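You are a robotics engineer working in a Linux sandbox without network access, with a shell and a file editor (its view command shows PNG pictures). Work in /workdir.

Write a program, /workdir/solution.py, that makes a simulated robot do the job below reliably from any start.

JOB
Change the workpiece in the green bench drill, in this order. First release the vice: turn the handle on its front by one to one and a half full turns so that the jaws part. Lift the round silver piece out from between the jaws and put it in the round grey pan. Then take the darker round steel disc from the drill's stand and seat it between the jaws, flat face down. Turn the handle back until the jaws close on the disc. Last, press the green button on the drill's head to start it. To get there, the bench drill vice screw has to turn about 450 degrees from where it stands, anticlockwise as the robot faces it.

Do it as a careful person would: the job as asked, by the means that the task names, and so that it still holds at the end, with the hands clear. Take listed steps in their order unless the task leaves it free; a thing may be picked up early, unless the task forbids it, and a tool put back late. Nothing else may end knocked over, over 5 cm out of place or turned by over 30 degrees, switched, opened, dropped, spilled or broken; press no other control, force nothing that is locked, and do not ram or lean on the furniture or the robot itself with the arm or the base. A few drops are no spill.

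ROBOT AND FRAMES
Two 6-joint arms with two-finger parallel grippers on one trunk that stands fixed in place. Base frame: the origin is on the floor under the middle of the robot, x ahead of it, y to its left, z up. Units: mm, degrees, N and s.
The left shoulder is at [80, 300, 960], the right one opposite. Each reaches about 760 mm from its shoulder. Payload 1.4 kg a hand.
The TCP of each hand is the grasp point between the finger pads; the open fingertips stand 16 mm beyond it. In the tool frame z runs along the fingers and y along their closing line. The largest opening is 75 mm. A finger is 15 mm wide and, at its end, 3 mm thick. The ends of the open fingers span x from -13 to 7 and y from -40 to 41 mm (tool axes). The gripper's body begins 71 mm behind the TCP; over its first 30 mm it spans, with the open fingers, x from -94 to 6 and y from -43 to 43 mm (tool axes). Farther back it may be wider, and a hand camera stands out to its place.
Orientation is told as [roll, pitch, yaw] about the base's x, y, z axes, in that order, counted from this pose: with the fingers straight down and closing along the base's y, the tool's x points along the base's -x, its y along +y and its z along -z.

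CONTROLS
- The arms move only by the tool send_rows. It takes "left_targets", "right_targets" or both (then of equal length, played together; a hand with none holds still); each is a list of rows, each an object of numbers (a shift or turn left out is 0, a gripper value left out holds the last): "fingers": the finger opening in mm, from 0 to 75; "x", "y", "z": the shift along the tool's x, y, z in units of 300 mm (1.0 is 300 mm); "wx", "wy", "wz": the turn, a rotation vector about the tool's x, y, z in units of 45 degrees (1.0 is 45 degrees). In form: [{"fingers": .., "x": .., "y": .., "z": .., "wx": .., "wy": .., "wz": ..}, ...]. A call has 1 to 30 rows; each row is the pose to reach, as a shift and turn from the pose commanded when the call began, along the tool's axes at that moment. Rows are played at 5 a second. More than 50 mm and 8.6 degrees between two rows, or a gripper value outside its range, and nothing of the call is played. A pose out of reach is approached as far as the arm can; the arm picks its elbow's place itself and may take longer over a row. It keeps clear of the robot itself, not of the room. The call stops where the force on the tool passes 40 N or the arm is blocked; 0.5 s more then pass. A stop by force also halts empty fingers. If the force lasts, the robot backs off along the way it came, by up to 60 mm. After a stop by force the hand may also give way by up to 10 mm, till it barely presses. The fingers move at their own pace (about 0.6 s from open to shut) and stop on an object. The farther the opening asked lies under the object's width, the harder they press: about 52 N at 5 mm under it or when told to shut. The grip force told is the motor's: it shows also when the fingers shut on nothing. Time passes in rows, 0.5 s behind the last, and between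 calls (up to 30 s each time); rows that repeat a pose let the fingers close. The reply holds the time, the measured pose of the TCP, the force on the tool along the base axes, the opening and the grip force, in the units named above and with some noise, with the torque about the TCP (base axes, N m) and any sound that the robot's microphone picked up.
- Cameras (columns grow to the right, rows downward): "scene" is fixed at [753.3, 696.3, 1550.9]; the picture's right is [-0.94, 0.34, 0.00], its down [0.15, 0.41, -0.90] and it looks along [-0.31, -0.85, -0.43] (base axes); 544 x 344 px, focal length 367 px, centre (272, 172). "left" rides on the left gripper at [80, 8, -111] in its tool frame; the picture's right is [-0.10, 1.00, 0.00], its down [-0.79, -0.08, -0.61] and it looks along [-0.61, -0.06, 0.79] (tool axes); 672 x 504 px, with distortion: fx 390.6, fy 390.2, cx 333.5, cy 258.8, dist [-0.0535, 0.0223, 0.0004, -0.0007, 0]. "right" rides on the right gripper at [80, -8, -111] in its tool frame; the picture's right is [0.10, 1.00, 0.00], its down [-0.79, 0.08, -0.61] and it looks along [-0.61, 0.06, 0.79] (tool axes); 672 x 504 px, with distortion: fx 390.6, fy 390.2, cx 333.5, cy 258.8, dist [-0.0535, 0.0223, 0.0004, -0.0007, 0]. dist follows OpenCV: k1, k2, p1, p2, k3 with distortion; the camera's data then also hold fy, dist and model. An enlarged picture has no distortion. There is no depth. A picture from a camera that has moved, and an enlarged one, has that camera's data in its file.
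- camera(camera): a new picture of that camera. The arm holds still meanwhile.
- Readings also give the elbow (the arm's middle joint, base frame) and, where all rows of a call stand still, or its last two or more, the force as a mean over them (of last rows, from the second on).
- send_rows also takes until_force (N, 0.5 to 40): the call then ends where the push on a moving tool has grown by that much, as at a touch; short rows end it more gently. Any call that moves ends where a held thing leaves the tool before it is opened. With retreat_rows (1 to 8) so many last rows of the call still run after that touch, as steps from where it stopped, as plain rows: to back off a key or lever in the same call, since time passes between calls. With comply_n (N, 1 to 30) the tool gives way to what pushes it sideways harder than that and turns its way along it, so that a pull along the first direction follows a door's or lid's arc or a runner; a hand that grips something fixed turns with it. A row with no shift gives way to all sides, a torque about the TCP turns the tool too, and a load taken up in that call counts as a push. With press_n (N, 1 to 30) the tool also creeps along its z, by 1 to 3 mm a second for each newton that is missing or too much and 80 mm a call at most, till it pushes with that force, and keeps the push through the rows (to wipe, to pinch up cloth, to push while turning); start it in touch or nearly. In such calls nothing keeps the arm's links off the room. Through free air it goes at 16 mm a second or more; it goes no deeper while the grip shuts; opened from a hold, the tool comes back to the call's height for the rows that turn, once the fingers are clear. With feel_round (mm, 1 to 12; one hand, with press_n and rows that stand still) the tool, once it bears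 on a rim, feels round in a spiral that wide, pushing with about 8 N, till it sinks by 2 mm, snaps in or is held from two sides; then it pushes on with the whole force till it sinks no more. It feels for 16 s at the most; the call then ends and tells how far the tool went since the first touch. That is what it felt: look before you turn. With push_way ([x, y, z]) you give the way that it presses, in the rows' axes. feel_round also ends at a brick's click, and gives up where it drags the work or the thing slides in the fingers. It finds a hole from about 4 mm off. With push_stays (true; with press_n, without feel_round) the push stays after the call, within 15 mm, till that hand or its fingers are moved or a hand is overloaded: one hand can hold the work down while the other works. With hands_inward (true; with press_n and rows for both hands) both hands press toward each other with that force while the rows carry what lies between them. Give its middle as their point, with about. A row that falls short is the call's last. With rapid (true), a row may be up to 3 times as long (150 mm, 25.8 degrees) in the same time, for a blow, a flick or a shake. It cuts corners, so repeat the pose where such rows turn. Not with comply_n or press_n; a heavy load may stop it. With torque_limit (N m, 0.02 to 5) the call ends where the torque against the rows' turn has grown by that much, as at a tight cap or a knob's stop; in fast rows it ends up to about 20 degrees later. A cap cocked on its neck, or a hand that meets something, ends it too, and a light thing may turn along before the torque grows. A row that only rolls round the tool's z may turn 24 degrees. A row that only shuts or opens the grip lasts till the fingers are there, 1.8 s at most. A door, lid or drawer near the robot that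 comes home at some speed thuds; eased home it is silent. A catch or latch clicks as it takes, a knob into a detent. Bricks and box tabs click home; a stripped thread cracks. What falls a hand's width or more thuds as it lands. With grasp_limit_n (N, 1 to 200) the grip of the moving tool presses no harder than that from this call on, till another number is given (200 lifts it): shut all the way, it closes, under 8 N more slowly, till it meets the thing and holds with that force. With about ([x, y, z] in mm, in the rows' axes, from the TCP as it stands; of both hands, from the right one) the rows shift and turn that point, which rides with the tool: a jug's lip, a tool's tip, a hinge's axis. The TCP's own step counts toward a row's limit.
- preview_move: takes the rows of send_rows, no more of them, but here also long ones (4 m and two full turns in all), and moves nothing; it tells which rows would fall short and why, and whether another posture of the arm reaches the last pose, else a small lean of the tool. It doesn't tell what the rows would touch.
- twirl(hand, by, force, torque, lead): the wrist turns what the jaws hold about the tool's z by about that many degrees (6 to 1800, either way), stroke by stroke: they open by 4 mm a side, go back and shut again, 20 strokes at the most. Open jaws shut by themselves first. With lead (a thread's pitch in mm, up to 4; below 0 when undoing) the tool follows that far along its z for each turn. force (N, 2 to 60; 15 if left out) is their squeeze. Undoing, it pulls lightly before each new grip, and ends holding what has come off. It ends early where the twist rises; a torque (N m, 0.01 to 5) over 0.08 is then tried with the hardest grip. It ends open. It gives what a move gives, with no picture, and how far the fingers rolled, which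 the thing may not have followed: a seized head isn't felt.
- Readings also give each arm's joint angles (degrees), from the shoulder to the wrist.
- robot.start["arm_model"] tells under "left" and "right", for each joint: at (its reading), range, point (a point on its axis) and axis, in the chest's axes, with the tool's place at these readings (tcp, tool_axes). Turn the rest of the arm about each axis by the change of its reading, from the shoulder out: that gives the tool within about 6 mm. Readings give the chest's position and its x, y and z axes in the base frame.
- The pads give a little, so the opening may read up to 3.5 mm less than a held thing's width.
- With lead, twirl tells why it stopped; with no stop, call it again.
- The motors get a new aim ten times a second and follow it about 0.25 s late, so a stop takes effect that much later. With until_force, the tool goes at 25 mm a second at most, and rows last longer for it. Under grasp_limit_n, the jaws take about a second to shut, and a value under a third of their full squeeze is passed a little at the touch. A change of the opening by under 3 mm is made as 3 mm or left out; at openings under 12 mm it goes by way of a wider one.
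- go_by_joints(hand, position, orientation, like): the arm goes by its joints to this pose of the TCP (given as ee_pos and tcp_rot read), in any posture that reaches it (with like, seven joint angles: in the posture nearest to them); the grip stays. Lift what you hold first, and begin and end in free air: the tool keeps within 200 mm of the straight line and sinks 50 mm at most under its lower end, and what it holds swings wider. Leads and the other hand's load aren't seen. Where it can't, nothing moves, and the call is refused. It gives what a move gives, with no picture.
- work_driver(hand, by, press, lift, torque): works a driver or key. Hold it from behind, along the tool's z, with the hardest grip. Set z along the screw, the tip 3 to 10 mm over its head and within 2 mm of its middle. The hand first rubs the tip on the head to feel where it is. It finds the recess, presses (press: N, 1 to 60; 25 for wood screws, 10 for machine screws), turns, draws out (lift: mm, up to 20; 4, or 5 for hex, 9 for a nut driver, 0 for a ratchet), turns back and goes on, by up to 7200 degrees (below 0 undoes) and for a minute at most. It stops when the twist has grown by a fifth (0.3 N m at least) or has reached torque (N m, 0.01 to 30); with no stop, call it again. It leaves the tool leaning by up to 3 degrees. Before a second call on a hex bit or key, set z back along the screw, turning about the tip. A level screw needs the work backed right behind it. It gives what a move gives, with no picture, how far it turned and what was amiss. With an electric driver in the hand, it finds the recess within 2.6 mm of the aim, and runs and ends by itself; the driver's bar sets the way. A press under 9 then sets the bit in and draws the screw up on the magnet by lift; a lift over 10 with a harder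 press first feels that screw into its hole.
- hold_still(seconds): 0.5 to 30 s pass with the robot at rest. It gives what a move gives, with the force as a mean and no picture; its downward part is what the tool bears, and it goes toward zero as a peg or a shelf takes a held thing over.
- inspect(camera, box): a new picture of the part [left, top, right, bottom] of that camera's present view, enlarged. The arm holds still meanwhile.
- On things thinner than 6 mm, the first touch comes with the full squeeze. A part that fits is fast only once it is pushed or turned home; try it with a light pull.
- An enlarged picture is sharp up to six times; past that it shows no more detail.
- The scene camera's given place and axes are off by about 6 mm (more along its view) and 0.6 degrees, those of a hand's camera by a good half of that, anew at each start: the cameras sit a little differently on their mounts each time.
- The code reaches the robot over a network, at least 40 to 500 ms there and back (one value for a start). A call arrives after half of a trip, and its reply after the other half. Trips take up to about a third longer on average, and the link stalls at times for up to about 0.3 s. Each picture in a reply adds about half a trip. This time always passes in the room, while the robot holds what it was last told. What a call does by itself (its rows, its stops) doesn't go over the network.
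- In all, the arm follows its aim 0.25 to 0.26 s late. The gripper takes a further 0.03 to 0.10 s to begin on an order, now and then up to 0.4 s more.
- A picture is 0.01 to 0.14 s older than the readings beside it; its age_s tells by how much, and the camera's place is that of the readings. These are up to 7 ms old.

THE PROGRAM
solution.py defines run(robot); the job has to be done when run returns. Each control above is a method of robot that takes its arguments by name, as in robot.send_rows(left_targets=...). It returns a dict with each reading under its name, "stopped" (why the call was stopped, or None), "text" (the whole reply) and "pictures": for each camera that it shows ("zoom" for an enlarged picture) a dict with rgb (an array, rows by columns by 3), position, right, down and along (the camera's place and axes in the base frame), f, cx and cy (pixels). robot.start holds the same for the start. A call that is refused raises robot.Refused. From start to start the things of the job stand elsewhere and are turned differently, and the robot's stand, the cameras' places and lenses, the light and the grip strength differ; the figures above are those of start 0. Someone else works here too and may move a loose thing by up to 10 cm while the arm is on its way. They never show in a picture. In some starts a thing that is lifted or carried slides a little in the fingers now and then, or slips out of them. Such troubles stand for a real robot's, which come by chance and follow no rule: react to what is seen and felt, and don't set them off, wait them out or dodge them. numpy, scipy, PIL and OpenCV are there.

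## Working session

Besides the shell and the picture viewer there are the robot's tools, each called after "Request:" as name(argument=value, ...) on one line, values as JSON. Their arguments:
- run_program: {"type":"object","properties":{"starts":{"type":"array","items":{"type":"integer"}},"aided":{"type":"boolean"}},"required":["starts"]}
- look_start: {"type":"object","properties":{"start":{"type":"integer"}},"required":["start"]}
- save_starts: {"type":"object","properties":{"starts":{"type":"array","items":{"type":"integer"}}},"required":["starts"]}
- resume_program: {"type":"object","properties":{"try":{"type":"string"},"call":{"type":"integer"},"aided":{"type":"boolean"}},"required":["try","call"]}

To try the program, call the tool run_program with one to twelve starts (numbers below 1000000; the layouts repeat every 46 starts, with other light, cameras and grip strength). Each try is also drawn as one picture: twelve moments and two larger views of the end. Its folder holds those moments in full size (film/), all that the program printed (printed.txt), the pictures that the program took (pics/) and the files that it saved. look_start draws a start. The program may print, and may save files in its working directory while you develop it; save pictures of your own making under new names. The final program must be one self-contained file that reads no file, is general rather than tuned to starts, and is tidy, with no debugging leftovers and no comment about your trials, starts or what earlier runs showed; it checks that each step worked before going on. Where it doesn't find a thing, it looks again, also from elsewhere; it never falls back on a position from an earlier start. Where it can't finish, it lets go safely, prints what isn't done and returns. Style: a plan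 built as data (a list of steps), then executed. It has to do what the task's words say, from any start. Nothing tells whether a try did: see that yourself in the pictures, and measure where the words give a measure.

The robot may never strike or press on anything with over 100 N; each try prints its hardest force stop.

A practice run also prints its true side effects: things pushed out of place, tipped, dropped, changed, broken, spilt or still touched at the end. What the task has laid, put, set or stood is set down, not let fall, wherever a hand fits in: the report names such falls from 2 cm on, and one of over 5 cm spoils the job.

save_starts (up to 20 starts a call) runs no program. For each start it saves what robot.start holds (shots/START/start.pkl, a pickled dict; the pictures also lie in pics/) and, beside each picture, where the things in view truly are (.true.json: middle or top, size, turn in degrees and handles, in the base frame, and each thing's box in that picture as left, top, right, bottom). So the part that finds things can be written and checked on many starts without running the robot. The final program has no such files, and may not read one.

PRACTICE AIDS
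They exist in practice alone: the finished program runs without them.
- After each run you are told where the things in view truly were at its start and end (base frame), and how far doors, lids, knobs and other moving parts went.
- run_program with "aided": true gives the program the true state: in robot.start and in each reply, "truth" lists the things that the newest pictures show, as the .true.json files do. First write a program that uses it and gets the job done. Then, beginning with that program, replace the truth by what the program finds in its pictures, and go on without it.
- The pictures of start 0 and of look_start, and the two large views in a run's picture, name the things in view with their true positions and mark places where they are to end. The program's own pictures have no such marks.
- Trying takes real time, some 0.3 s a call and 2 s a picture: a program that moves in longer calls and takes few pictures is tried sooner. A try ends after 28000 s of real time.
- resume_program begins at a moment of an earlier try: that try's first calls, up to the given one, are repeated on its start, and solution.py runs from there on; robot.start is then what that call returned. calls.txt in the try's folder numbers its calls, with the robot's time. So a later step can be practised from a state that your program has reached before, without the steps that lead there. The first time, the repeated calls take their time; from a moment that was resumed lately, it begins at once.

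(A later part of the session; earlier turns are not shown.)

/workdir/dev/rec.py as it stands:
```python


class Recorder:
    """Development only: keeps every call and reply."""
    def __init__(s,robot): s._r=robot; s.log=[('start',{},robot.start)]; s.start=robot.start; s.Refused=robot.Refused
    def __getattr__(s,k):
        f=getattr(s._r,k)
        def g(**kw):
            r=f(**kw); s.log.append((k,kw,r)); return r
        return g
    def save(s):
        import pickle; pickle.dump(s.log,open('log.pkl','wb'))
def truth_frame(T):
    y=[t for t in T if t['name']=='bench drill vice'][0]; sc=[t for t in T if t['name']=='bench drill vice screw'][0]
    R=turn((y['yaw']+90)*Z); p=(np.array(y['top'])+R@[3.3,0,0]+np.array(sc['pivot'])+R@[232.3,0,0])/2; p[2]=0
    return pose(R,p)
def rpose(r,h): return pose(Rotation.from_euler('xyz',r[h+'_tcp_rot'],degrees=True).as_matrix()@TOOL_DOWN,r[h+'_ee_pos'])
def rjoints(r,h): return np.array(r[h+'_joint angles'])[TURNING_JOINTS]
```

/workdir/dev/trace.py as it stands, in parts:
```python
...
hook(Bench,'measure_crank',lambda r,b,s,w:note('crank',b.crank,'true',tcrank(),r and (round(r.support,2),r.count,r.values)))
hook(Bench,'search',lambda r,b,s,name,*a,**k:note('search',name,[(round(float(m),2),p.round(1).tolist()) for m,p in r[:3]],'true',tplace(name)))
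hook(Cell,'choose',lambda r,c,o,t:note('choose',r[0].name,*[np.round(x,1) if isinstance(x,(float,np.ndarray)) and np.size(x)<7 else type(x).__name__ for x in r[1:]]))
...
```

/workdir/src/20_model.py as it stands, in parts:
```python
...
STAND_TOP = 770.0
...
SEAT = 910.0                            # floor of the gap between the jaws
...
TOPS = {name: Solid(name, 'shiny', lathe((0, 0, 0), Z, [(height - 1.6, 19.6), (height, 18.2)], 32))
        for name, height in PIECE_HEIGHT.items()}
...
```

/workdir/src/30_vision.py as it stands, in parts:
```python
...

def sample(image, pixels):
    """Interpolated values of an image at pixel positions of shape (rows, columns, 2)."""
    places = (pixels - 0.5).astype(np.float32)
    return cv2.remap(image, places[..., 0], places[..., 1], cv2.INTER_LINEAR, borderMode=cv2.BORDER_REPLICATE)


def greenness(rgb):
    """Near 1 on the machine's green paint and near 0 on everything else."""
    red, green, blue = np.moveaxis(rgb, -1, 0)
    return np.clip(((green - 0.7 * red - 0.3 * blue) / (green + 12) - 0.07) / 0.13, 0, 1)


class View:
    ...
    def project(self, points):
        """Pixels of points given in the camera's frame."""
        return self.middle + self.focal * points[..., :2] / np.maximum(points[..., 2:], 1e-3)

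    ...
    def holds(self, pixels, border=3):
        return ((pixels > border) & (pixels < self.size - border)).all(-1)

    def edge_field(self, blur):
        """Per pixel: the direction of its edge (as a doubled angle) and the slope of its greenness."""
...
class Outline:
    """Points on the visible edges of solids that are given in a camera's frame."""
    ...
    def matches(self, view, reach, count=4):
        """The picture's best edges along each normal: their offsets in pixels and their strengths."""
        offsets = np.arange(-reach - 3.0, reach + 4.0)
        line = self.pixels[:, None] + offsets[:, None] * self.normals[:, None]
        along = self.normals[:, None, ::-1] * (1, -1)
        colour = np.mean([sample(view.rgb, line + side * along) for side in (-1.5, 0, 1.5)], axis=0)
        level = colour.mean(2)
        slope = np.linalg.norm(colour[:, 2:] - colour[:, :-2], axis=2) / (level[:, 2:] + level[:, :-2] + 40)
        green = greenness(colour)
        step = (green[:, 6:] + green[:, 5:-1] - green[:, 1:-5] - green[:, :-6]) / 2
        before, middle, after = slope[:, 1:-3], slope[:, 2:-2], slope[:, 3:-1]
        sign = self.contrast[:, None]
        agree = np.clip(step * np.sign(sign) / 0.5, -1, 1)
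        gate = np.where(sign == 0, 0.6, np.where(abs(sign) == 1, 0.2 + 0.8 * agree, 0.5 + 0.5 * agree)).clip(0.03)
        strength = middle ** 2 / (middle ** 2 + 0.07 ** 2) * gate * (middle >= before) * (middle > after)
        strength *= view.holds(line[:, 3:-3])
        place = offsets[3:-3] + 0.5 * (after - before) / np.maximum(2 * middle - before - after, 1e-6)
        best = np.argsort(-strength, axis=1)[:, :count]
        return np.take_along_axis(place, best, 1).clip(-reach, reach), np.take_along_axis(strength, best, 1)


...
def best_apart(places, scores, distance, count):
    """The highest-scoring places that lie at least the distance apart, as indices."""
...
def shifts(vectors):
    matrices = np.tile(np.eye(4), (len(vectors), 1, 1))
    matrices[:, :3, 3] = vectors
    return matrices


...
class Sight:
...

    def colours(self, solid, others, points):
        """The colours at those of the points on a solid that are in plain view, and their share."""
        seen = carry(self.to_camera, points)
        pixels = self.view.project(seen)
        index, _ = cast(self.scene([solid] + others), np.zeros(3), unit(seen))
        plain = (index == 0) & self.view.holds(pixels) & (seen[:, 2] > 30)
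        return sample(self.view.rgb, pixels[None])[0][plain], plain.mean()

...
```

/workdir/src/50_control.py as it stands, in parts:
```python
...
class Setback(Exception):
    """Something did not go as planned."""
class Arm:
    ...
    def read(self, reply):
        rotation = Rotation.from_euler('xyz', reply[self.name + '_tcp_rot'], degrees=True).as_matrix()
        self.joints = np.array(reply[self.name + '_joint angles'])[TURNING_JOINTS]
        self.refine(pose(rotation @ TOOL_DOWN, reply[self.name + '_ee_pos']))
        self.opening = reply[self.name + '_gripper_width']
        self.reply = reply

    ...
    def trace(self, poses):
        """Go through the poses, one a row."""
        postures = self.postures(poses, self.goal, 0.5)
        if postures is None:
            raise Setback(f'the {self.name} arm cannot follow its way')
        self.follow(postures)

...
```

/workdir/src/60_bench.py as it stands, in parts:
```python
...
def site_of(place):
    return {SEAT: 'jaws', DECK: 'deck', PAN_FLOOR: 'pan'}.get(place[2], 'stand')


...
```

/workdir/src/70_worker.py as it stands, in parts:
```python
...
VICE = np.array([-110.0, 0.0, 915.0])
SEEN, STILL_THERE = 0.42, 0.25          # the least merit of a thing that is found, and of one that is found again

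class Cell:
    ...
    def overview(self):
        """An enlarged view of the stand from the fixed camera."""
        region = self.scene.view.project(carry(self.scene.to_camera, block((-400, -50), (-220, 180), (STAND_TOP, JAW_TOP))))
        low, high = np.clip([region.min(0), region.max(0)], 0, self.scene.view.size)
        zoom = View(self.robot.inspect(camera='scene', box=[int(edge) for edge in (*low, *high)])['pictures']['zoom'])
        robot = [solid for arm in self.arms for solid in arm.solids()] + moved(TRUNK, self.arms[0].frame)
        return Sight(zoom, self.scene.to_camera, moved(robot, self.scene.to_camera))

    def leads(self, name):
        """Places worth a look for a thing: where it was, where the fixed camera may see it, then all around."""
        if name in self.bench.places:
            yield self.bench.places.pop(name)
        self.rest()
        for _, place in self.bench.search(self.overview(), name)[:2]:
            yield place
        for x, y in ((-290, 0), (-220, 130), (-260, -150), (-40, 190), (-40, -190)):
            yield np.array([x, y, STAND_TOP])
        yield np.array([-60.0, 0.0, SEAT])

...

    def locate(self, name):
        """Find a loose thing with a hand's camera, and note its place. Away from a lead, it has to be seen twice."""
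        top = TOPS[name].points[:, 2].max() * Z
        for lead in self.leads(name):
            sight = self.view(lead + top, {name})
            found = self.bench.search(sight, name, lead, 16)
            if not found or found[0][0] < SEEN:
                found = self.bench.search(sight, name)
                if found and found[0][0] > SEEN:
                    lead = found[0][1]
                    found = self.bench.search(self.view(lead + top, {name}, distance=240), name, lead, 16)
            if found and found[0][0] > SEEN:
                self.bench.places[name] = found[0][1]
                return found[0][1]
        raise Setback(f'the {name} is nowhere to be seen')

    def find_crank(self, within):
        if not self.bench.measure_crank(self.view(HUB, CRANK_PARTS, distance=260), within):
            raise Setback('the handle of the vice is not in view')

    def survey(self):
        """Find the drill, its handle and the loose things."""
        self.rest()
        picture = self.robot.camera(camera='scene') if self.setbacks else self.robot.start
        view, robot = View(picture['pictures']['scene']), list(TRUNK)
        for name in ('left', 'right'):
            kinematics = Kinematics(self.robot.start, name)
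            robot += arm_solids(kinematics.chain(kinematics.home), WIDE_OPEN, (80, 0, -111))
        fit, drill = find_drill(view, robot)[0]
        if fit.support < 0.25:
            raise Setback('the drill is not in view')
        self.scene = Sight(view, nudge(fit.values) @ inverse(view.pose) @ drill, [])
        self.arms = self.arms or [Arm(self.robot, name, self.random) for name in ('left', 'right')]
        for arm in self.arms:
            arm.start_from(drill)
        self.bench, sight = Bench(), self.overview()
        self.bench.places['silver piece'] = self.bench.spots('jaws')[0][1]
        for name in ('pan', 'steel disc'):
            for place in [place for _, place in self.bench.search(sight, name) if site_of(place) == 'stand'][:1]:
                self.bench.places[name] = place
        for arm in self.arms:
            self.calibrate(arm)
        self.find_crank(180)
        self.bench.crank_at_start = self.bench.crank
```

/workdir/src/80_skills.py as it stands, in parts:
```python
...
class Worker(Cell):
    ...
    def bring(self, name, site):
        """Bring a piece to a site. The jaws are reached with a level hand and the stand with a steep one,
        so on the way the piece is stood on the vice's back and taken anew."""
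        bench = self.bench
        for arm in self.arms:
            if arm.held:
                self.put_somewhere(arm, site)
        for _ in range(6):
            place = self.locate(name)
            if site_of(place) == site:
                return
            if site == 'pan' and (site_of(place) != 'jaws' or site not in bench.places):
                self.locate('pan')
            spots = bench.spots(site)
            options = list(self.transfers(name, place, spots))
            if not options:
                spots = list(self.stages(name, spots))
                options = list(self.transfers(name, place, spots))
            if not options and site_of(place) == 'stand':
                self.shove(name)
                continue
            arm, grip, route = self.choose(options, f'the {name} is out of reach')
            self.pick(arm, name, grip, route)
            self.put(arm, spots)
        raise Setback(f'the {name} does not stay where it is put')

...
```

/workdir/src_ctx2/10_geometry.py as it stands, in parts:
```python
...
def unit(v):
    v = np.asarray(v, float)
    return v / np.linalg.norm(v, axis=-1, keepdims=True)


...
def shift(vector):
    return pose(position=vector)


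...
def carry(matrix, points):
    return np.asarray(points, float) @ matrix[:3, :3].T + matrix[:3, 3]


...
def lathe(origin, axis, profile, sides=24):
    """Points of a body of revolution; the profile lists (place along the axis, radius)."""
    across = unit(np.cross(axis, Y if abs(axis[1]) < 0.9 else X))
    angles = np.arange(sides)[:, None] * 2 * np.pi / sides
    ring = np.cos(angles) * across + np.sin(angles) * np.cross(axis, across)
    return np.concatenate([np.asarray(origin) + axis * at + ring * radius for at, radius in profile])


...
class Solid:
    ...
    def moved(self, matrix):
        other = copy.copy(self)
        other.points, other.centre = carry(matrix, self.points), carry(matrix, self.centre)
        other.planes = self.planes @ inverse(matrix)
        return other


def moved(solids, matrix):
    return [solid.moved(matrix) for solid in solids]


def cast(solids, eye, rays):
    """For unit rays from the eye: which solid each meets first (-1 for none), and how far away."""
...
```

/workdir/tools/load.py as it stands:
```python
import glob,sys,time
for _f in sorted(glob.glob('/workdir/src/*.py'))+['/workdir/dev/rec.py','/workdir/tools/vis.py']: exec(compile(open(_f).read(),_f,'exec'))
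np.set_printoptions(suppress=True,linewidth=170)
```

```bash
cd /workdir && python - <<'EOF'
p='/workdir/src/30_vision.py'; s=open(p).read()
old=s[s.index("    def colours(self"):]
new='''    def merit(self, top, others):
        """How much the picture shows a round top: an edge all round, and a smooth face that is not green."""
        view, scene = self.view, self.scene([top] + others)
        face = carry(self.to_camera, lathe(top.centre, Z, [(0, share * top.radius) for share in (0.25, 0.55, 0.8)], 16))
        pixels = view.project(face)
        plain = (cast(scene, np.zeros(3), unit(face))[0] == 0) & view.holds(pixels)
        outline = Outline(view, scene, lambda solid: solid is scene[0], 3)
        if plain.mean() < 0.25 or len(outline.owner) < 8:
            return 0.0
        outline.contrast[:] = 0
        offsets, strengths = outline.matches(view, 4)
        edge = (strengths * np.exp(-0.5 * (offsets / 1.5) ** 2)).max(1).mean() / UNPAINTED
        rough = np.linalg.norm(sample(view.edge_field(1.0), pixels[None, plain])[..., :2], axis=2).mean()
        return float((edge - rough) * (1 - greenness(sample(view.rgb, pixels[None, plain])).mean()) * min(1, 0.35 + plain.mean()))

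    def search(self, top, others, places, count=6):
        """The likeliest of the places for a thing with a round top, each refined: [(merit, place)], best first."""
        view, rest = self.view, self.scene(others)
        seen = carry(self.to_camera, places + top.centre)
        inside = view.holds(view.project(seen), -20) & (seen[:, 2] > 60) & (unit(seen) @ self.to_camera[:3, 2] < -0.17)
        if not inside.any():
            return []
        places, seen = places[inside], seen[inside]
        scale = view.focal[0] / np.median(seen[:, 2])
        field, scores = view.edge_field(float(np.clip(1.5 * scale, 1.0, 4.0))), np.full(len(places), -np.inf)
        spacing = float(np.clip(top.radius * scale / 10, 1.5, 6))
        _, cell = np.unique(places // 40, axis=0, return_inverse=True)
        for members in (np.flatnonzero(cell.ravel() == number) for number in range(cell.max() + 1)):
            middle = places[members].mean(0)
            solids = [top.moved(self.to_camera @ shift(middle))]
            outline = Outline(view, solids, lambda _: True, spacing)
            if len(outline.owner) > 8:
                outline.contrast *= 2
                motions = shifts((places[members] - middle) @ self.to_camera[:3, :3].T)
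                scores[members] = outline.scores(view, field, solids, motions) / (len(outline.owner) + 10)
        marks = lathe(np.zeros(3), Z, [(0, 0.8 * top.radius)], 4) @ self.to_camera[:3, :3].T
        depths = np.array([cast(rest, np.zeros(3), unit(seen + mark))[1] for mark in marks])
        scores[(depths < np.linalg.norm(seen, axis=1) - top.radius).all(0)] = -np.inf
        found = []
        for place in places[best_apart(places, scores, 12, count)]:
            fit = self.fit(lambda values: [top.moved(shift(place + (*values, 0)))], others, [5, 5],
                           np.clip(np.array([5, 3, 2]) * scale, 3, 14).round())
            place = place + (*fit.values, 0)
            found.append((self.merit(top.moved(shift(place)), others), place))
        return sorted(found, key=lambda entry: -entry[0])
'''
s=s.replace(old,new)
s=s.replace("gate = np.where(sign == 0, 0.6, ","gate = np.where(sign == 0, UNPAINTED, ")
s=s.replace("""def sample(image""","""UNPAINTED = 0.6                         # the weight of an edge that green paint does not bear out


def sample(image""",1)
open(p,'w').write(s)
p='/workdir/src/70_worker.py'; s=open(p).read()
s=s.replace("SEEN, STILL_THERE = 0.42, 0.25 ","SEEN, STILL_THERE = 0.36, 0.2  ")
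old=s[s.index("    def locate(self"):s.index("    def find_crank")]
s=s.replace(old,'''    def locate(self, name):
        """Find a loose thing with a hand's camera, and note its place. It takes two sightings that agree."""
        top = TOPS[name].centre
        known = self.bench.places.pop(name, None)
        if known is not None and self.recognise(self.view(known + top, {name}), name, known, SEEN - 0.08):
            return self.bench.places[name]
        for sight in self.sights(name, known):
            for merit, place in self.bench.search(sight, name)[:1]:
                if merit > SEEN - 0.08 and self.recognise(self.view(place + top, {name}, distance=240), name, place, SEEN):
                    return self.bench.places[name]
        raise Setback(f'the {name} is nowhere to be seen')

''')
old=s[s.index("    def leads(self"):s.index("    def locate(self")]
s=s.replace(old,'''    def sights(self, name, known):
        """Views in which to seek a thing: around where it was, from the fixed camera, then all over the stand."""
        if known is not None:
            yield self.view(known + TOPS[name].centre, {name}, distance=360)
        self.rest()
        yield self.overview()
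        for target in ((-290, 0, STAND_TOP), (-220, 130, STAND_TOP), (-260, -150, STAND_TOP), (-60, 0, SEAT),
                       (-40, 190, STAND_TOP), (-40, -190, STAND_TOP), (-170, 0, STAND_TOP + 20)):
            yield self.view(np.array(target, float), {name}, distance=340)

    def recognise(self, sight, name, place, least=STILL_THERE):
        """Note where exactly a thing is that should be at a place. Tells if it is there."""
        found = self.bench.search(sight, name, place, 14)
        if found and found[0][0] > least:
            self.bench.places[name] = found[0][1]
            return True
        return False

''')
s=s.replace("SEEN, STILL_THERE = 0.36, 0.2           # the least merit of a thing that is found, and of one that is found again","SEEN, LIKELY, STILL_THERE = 0.36, 0.28, 0.2   # merits that prove a thing, suggest it, and show that it has not moved")
s=s.replace("SEEN - 0.08","LIKELY")
s=s.replace("""            for place in [place for _, place in self.bench.search(sight, name) if site_of(place) == 'stand'][:1]:""","""            for place in [place for merit, place in self.bench.search(sight, name) if merit > LIKELY and site_of(place) == 'stand'][:1]:""")
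open(p,'w').write(s)
EOF
grep -n "STILL_THERE =" src/70_worker.py; cat dev/t_search.py
```

```text
7:SEEN, LIKELY, STILL_THERE = 0.36, 0.28, 0.2   # merits that prove a thing, suggest it, and show that it has not moved
exec(open('tools/load.py').read())
def true_place(s,name,D):
    t=[t for t in things(s) if t['name']==name and 'centre' in t][0]; p=carry(inverse(D),t['centre']); p[2]=t['foot_top_z'][0]; return p
cache={}
try: cache=pickle.load(open('v/drills.pkl','rb'))
except: pass
for s in [int(a) for a in sys.argv[1:]]:
    st=pickle.load(open(f'shots/{s}/start.pkl','rb')); v=View(st['pictures']['scene']); t=time.time()
    rob=TRUNK+sum([arm_solids(Kinematics(st,h).chain(rjoints(st,h)),75,(80,0,-111)) for h in('left','right')],[])
    if s not in cache:
        f,D=find_drill(v,rob)[0]; cache[s]=(f.values,D); pickle.dump(cache,open('v/drills.pkl','wb'))
    val,D=cache[s]; C=nudge(val)@inverse(v.pose)
    sight=Sight(v,C@D,moved(rob,C)); others=DRILL+SURROUNDINGS+SLIDING_JAW+moved(CRANK,crank_pose(20)); t=time.time()
    g=carry(STAND_POSE,grid(np.arange(-396,0,4),np.arange(-232,236,4),[STAND_TOP])); g=g[(g[:,0]<-125)|(abs(g[:,1])>135)]
    a=sight.search(PAN,others,g); p=true_place(s,'drip pan',drill(s))
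    b=sight.search(PIECES['steel disc'],others+([PAN.moved(shift(a[0][1]))] if a else []),g[np.linalg.norm(g-a[0][1],axis=1)>80] if a else g); q=true_place(s,'steel billet',drill(s))
    f=lambda a,p:[(round(m,2),round(np.linalg.norm(x-p))) for m,x in a[:3]]
    print(s,'pan',p[:2].round(),f(a,p),'disc',q[:2].round(),f(b,q),round(time.time()-t,1))
```

```bash
cd /workdir && python - <<'EOF'
p='/workdir/src/70_worker.py'; s=open(p).read()
s=s.replace("""        self.bench.crank_at_start = self.bench.crank
""","""        self.bench.crank_at_start = self.bench.crank
        for name in ('pan', 'steel disc'):
            if name not in self.bench.places:
                self.locate(name)
""")
open(p,'w').write(s)
p='/workdir/src/80_skills.py'; s=open(p).read()
s=s.replace("if site == 'pan' and (site_of(place) != 'jaws' or site not in bench.places):","if site == 'pan' and site_of(place) != 'jaws':")
open(p,'w').write(s)
p='/workdir/dev/trace.py'; s=open(p).read()
s=s.replace("for m,p in r[:3]],'true'","for m,p in r[:2]],'true'")
open(p,'w').write(s)
EOF
export OMP_NUM_THREADS=1 OPENBLAS_NUM_THREADS=1; (python dev/mock.py pan 0 > /tmp/a.txt 2>&1 &  python dev/t_piece.py 015_start8 > /tmp/b.txt 2>&1; wait); cat /tmp/a.txt; grep vis /tmp/b.txt | cut -c1-110 | awk 'NR%3==0' | head -20; ./build.sh dev/full.py
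```

```text
0 {'silver': 'pan', 'steel ': 'jaws'} most 445 gap 40.0 started True calls 226 looks 61 worst (6.0, 104) cpu 105 ['   moved pan [-211. -126.  770.] to [-187.  -38.  770.]', 'setback: the pan is no longer where it was']
015_start8 2 silver vis el 16 d 454 (0.18, [3.7, 0.8]) false (0.09, [-86.0, -26.0, 928.0])
015_start8 3 steel  vis el 31 d 286 (0.65, [-0.9, 0.5]) false (0.1, [37.0, 109.0, 829.0])
015_start8 6 silver vis el 3 d 448 [] false (0.1, [-23.0, -220.0, 770.0])
015_start8 9 silver vis el 24 d 292 (0.67, [-0.7, 1.6]) false (0.05, [-123.0, -1.0, 928.0])
015_start8 15 silver vis el 22 d 289 (0.61, [-0.4, 0.7]) false (0.1, [-164.0, -1.0, 928.0])
015_start8 18 silver vis el 11 d 147 (0.5, [-3.2, -0.2]) false (0.19, [-61.0, -251.0, 770.0])
```

Request:
run_program(starts=[0,8,19,33], aided=true)

```text
start 0: the program ran to its end; ended at 549 s after 278 calls; force stops 0; side effects: none; picture: runs/016_start0/film.png
truly, at the start (base frame, mm): bench drill vice screw middle [522.0, -3.0, 908.0], turned to 450.0 degrees (shut -2700.0, open 4095.0); aluminium billet middle [727.0, -78.0, 924.0], turned -180.0 degrees; drip pan top [488.0, -125.0, 774.0], turned -108.0 degrees; steel billet middle [416.0, 6.0, 780.0], turned -53.0 degrees; bench drill vice top [726.0, -77.0, 910.0], turned -110.0 degrees; bench drill start button middle [683.0, -38.0, 1240.0], slid to -0.0 (shut 0.0, open 4.0); drip pan middle [488.0, -125.0, 790.0], turned -108.0 degrees; bench drill vice jaw middle [636.0, -45.0, 908.0], slid to 5.0 (shut -30.0, open 46.0); bench drill spindle middle [729.0, -79.0, 1093.0], turned to 0.0 degrees (shut 0.0, open 360.0)
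truly, at the end (base frame, mm): bench drill vice screw middle [523.0, -2.0, 906.0], turned to 17.0 degrees (shut -2700.0, open 4095.0); aluminium billet middle [495.0, -124.0, 788.0], turned 150.0 degrees; drip pan top [488.0, -125.0, 774.0], turned -108.0 degrees; steel billet middle [505.0, -29.0, 780.0], turned -51.0 degrees; bench drill vice top [726.0, -77.0, 910.0], turned -110.0 degrees; bench drill start button middle [683.0, -38.0, 1240.0], slid to -0.0 (shut 0.0, open 4.0); drip pan middle [488.0, -125.0, 790.0], turned -108.0 degrees; bench drill vice jaw middle [631.0, -43.0, 908.0], slid to 0.2 (shut -30.0, open 46.0); bench drill spindle middle [729.0, -79.0, 1093.0], turned to 0.0 degrees (shut 0.0, open 360.0); bench drill quill middle [729.0, -79.0, 1175.0], slid to -0.0 (shut 0.0, open 85.0); bench drill stop button middle [667.0, -80.0, 1240.0], slid to -0.0 (shut 0.0, open 4.0); bench drill feed lever middle [693.0, -167.0, 1283.0], turned to -0.0 degrees (shut 0.0, open 140.0)
truly, parts that move: bench drill vice screw turns from -2700 (shut) to 4095 (open) degrees: 450 at the start, 17 to 450.4 on the way, 17 at the end; bench drill start button slides from 0 (shut) to 4 (open) mm: -0 at the start, -0 to -0 on the way, -0 at the end; bench drill vice jaw slides from -30 (shut) to 46 (open) mm: 5 at the start, 0.2 to 5 on the way, 0.2 at the end; bench drill spindle turns from 0 (shut) to 360 (open) degrees: 0 at the start, 0 to 0 on the way, 0 at the end; bench drill stop button slides from 0 (shut) to 4 (open) mm: -0 at the start, -0 to -0 on the way, -0 at the end; bench drill quill slides from 0 (shut) to 85 (open) mm: -0 at the start, -0 to -0 on the way, -0 at the end; bench drill feed lever turns from 0 (shut) to 140 (open) degrees: -0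 at the start, -0 to -0 on the way, -0 at the end

start 8: the program ran to its end; ended at 470 s after 180 calls; force stops 0; side effects: none; picture: runs/016_start8/film.png
truly, at the start (base frame, mm): bench drill vice screw middle [513.0, -57.0, 908.0], turned to 450.0 degrees (shut -2700.0, open 4095.0); aluminium billet middle [711.0, 35.0, 924.0], turned -135.0 degrees; drip pan top [551.0, -142.0, 774.0], turned 49.0 degrees; steel billet middle [499.0, -13.0, 780.0], turned 111.0 degrees; bench drill vice top [709.0, 34.0, 910.0], turned -65.0 degrees; bench drill start button middle [651.0, 32.0, 1240.0], slid to -0.0 (shut 0.0, open 4.0); drip pan middle [551.0, -142.0, 790.0], turned 49.0 degrees; bench drill vice jaw middle [623.0, -6.0, 908.0], slid to 5.0 (shut -30.0, open 46.0)
truly, at the end (base frame, mm): bench drill vice screw middle [512.0, -56.0, 906.0], turned to 15.4 degrees (shut -2700.0, open 4095.0); aluminium billet middle [553.0, -140.0, 788.0], turned -60.0 degrees; drip pan top [551.0, -142.0, 774.0], turned 49.0 degrees; steel billet middle [603.0, -17.0, 938.0], turned 141.0 degrees; bench drill vice top [709.0, 34.0, 910.0], turned -65.0 degrees; bench drill start button middle [651.0, 32.0, 1240.0], slid to -0.0 (shut 0.0, open 4.0); bench drill vice jaw middle [618.0, -8.0, 908.0], slid to 0.2 (shut -30.0, open 46.0); bench drill spindle middle [713.0, 36.0, 1093.0], turned to 0.0 degrees (shut 0.0, open 360.0); drip pan middle [551.0, -142.0, 790.0], turned 49.0 degrees; bench drill quill middle [713.0, 36.0, 1175.0], slid to -0.0 (shut 0.0, open 85.0); bench drill stop button middle [670.0, -9.0, 1240.0], slid to -0.0 (shut 0.0, open 4.0); bench drill feed lever middle [750.0, -52.0, 1283.0], turned to -0.0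 degrees (shut 0.0, open 140.0)
truly, parts that move: bench drill vice screw turns from -2700 (shut) to 4095 (open) degrees: 450 at the start, 15.4 to 450 on the way, 15.4 at the end; bench drill start button slides from 0 (shut) to 4 (open) mm: -0 at the start, -0 to -0 on the way, -0 at the end; bench drill vice jaw slides from -30 (shut) to 46 (open) mm: 5 at the start, 0.2 to 5 on the way, 0.2 at the end; bench drill spindle turns from 0 (shut) to 360 (open) degrees: 0 at the start, 0 to 0 on the way, 0 at the end; bench drill quill slides from 0 (shut) to 85 (open) mm: -0 at the start, -0 to -0 on the way, -0 at the end; bench drill stop button slides from 0 (shut) to 4 (open) mm: -0 at the start, -0 to -0 on the way, -0 at the end; bench drill feed lever turns from 0 (shut) to 140 (open) degrees: -0 at the start, -0 to -0 on the way, -0 at the end

start 19: the program ran to its end; ended at 481 s after 230 calls; force stops 0; side effects: none; picture: runs/016_start19/film.png
truly, at the start (base frame, mm): bench drill vice screw middle [572.0, 47.0, 908.0], turned to 450.0 degrees (shut -2700.0, open 4095.0); aluminium billet middle [777.0, -28.0, 924.0], turned -180.0 degrees; drip pan top [574.0, -21.0, 774.0], turned -94.0 degrees; steel billet middle [458.0, 82.0, 780.0], turned 155.0 degrees; bench drill vice top [776.0, -27.0, 910.0], turned -110.0 degrees; bench drill start button middle [733.0, 12.0, 1240.0], slid to -0.0 (shut 0.0, open 4.0); drip pan middle [574.0, -21.0, 790.0], turned -94.0 degrees; bench drill vice jaw middle [686.0, 5.0, 908.0], slid to 5.0 (shut -30.0, open 46.0)
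truly, at the end (base frame, mm): bench drill vice screw middle [573.0, 48.0, 906.0], turned to 14.3 degrees (shut -2700.0, open 4095.0); aluminium billet middle [777.0, -28.0, 924.0], turned -180.0 degrees; drip pan top [574.0, -21.0, 774.0], turned -94.0 degrees; steel billet middle [458.0, 82.0, 780.0], turned 155.0 degrees; bench drill vice top [776.0, -27.0, 910.0], turned -110.0 degrees; bench drill start button middle [733.0, 12.0, 1240.0], slid to -0.0 (shut 0.0, open 4.0); drip pan middle [574.0, -21.0, 790.0], turned -94.0 degrees; bench drill vice jaw middle [681.0, 7.0, 908.0], slid to 0.2 (shut -30.0, open 46.0); bench drill spindle middle [779.0, -29.0, 1093.0], turned to 0.0 degrees (shut 0.0, open 360.0); bench drill quill middle [779.0, -29.0, 1175.0], slid to -0.0 (shut 0.0, open 85.0); bench drill stop button middle [717.0, -30.0, 1240.0], slid to -0.0 (shut 0.0, open 4.0); bench drill feed lever middle [743.0, -117.0, 1283.0], turned to -0.0 degrees (shut 0.0, open 140.0)
truly, parts that move: bench drill vice screw turns from -2700 (shut) to 4095 (open) degrees: 450 at the start, 14.3 to 450.1 on the way, 14.3 at the end; bench drill start button slides from 0 (shut) to 4 (open) mm: -0 at the start, -0 to -0 on the way, -0 at the end; bench drill vice jaw slides from -30 (shut) to 46 (open) mm: 5 at the start, 0.2 to 5 on the way, 0.2 at the end; bench drill spindle turns from 0 (shut) to 360 (open) degrees: 0 at the start, 0 to 0 on the way, 0 at the end; bench drill stop button slides from 0 (shut) to 4 (open) mm: -0 at the start, -0 to -0 on the way, -0 at the end; bench drill quill slides from 0 (shut) to 85 (open) mm: -0 at the start, -0 to -0 on the way, -0 at the end; bench drill feed lever turns from 0 (shut) to 140 (open) degrees: -0 at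 the start, -0 to -0 on the way, -0 at the end

start 33: the program ran to its end; ended at 426 s after 189 calls; force stops 0; side effects: none; picture: runs/016_start33/film.png
truly, at the start (base frame, mm): bench drill vice screw middle [513.0, -57.0, 908.0], turned to 450.0 degrees (shut -2700.0, open 4095.0); aluminium billet middle [711.0, 35.0, 924.0], turned -135.0 degrees; drip pan top [564.0, -177.0, 774.0], turned 156.0 degrees; steel billet middle [517.0, -35.0, 780.0], turned -36.0 degrees; bench drill vice top [709.0, 34.0, 910.0], turned -65.0 degrees; drip pan middle [564.0, -177.0, 790.0], turned 156.0 degrees; bench drill vice jaw middle [623.0, -6.0, 908.0], slid to 5.0 (shut -30.0, open 46.0)
truly, at the end (base frame, mm): bench drill vice screw middle [512.0, -56.0, 906.0], turned to 16.0 degrees (shut -2700.0, open 4095.0); aluminium billet middle [572.0, -175.0, 788.0], turned -148.0 degrees; drip pan top [564.0, -177.0, 774.0], turned 155.0 degrees; steel billet middle [606.0, -17.0, 938.0], turned -20.0 degrees; bench drill vice top [709.0, 34.0, 910.0], turned -65.0 degrees; bench drill vice jaw middle [618.0, -8.0, 908.0], slid to 0.2 (shut -30.0, open 46.0); bench drill spindle middle [713.0, 36.0, 1093.0], turned to 0.0 degrees (shut 0.0, open 360.0); drip pan middle [564.0, -177.0, 790.0], turned 155.0 degrees; bench drill quill middle [713.0, 36.0, 1175.0], slid to -0.0 (shut 0.0, open 85.0); bench drill stop button middle [670.0, -9.0, 1240.0], slid to -0.0 (shut 0.0, open 4.0); bench drill feed lever middle [750.0, -52.0, 1283.0], turned to -0.0 degrees (shut 0.0, open 140.0)
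truly, parts that move: bench drill vice screw turns from -2700 (shut) to 4095 (open) degrees: 450 at the start, 16 to 450 on the way, 16 at the end; bench drill vice jaw slides from -30 (shut) to 46 (open) mm: 5 at the start, 0.2 to 5 on the way, 0.2 at the end; bench drill spindle turns from 0 (shut) to 360 (open) degrees: 0 at the start, 0 to 0 on the way, 0 at the end; bench drill quill slides from 0 (shut) to 85 (open) mm: -0 at the start, -0 to -0 on the way, -0 at the end; bench drill stop button slides from 0 (shut) to 4 (open) mm: -0 at the start, -0 to -0 on the way, -0 at the end; bench drill feed lever turns from 0 (shut) to 140 (open) degrees: -0 at the start, -0 to -0 on the way, -0 at the end; bench drill start button slides from 0 (shut) to 4 (open) mm: -0 at the start, -0 to -0 on the way, -0 at the end
```

```bash
cd /workdir; for s in 0 8 19 33; do echo == $s; grep -E 'PRINT|TEXT|settle False|real time' runs/016_start$s/trace.txt | cut -c1-150 | head -16; done
```

```text
== 0
[8] PRINT done: find the drill and the things around it
[53] PRINT done: release the vice
[86] PRINT setback: the right arm cannot follow its way
[87] PRINT setback: the right arm cannot follow its way
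[118] PRINT done: put the silver piece in the pan
[122] PRINT setback: the steel disc is no longer where it was
[151] PRINT setback: the steel disc is nowhere to be seen
[174] PRINT setback: the steel disc is nowhere to be seen
[201] PRINT setback: the steel disc is nowhere to be seen
[228] PRINT setback: the steel disc is nowhere to be seen
[249] PRINT setback: the steel disc is nowhere to be seen
[278] PRINT setback: the steel disc is nowhere to be seen
[278] PRINT not done: seat the steel disc between the jaws; close the jaws on the disc; start the drill; draw the hands back
[278] real time 1004.01 cpu 190.65
== 8
[8] PRINT done: find the drill and the things around it
[54] PRINT done: release the vice
[108] PRINT done: put the silver piece in the pan
[148] PRINT setback: the steel disc is no longer where it was
[153] PRINT setback: the steel disc is no longer where it was
[158] PRINT setback: the steel disc is no longer where it was
[163] PRINT setback: the steel disc is no longer where it was
[168] PRINT setback: the steel disc is no longer where it was
[175] PRINT setback: the steel disc is no longer where it was
[180] PRINT setback: the steel disc is no longer where it was
[180] PRINT not done: seat the steel disc between the jaws; close the jaws on the disc; start the drill; draw the hands back
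[180] real time 843.72 cpu 151.56
== 19
[9] PRINT done: find the drill and the things around it
[57] PRINT done: release the vice
[82] PRINT setback: the silver piece is nowhere to be seen
[107] PRINT setback: the silver piece is nowhere to be seen
[130] PRINT setback: the silver piece is nowhere to be seen
[155] PRINT setback: the silver piece is nowhere to be seen
[182] PRINT setback: the silver piece is nowhere to be seen
[203] PRINT setback: the silver piece is nowhere to be seen
[230] PRINT setback: the silver piece is nowhere to be seen
[230] PRINT not done: put the silver piece in the pan; seat the steel disc between the jaws; close the jaws on the disc; start the drill; draw the han
[230] real time 777.57 cpu 93.58
== 33
[8] PRINT done: find the drill and the things around it
[55] PRINT done: release the vice
[114] PRINT done: put the silver piece in the pan
[155] PRINT setback: the steel disc is no longer where it was
[160] PRINT setback: the steel disc is no longer where it was
[165] PRINT setback: the steel disc is no longer where it was
[170] PRINT setback: the steel disc is no longer where it was
[177] PRINT setback: the steel disc is no longer where it was
[184] PRINT setback: the steel disc is no longer where it was
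[189] PRINT setback: the steel disc is no longer where it was
[189] PRINT not done: seat the steel disc between the jaws; close the jaws on the disc; start the drill; draw the hands back
[189] real time 798.98 cpu 155.39
```

```bash
cd /workdir && ls && wc -l src/*.py dev/*.py && cat build.sh
```

```text
build.sh
dev
pics
runs
shots
solution.py
src
src_ctx2
start0
tools
v
   127 src/10_geometry.py
   102 src/20_model.py
   299 src/30_vision.py
   154 src/40_arm.py
   198 src/50_control.py
    89 src/60_bench.py
   157 src/70_worker.py
   370 src/80_skills.py
    38 src/90_plan.py
    85 dev/base.py
    21 dev/cal1.py
    33 dev/cal2.py
    34 dev/cal3.py
    39 dev/cal4.py
    12 dev/cal5.py
    18 dev/e1.py
     4 dev/e2.py
     7 dev/e3.py
    36 dev/e4.py
     7 dev/e5.py
    23 dev/err1.py
    24 dev/err2.py
    15 dev/fake.py
    16 dev/fric.py
    25 dev/fric2.py
     6 dev/fric3.py
    23 dev/fric4.py
     3 dev/full.py
    88 dev/mock.py
    37 dev/model0.py
    21 dev/plan1.py
    11 dev/plan2.py
     4 dev/plan3.py
    18 dev/plan4.py
    21 dev/plan5.py
    18 dev/rec.py
    11 dev/t_crop.py
    22 dev/t_feat.py
    15 dev/t_feat2.py
    17 dev/t_piece.py
     7 dev/t_scene.py
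    18 dev/t_search.py
    68 dev/trace.py
  2341 total
#!/bin/bash
# ./build.sh -> final ; ./build.sh dev/eN.py -> traced development build
cd /workdir
if [ -z "$1" ]; then cat src/*.py > solution.py; else cat src/*.py dev/rec.py dev/trace.py $1 > solution.py; fi
python -c "import ast;ast.parse(open('solution.py').read())"
```

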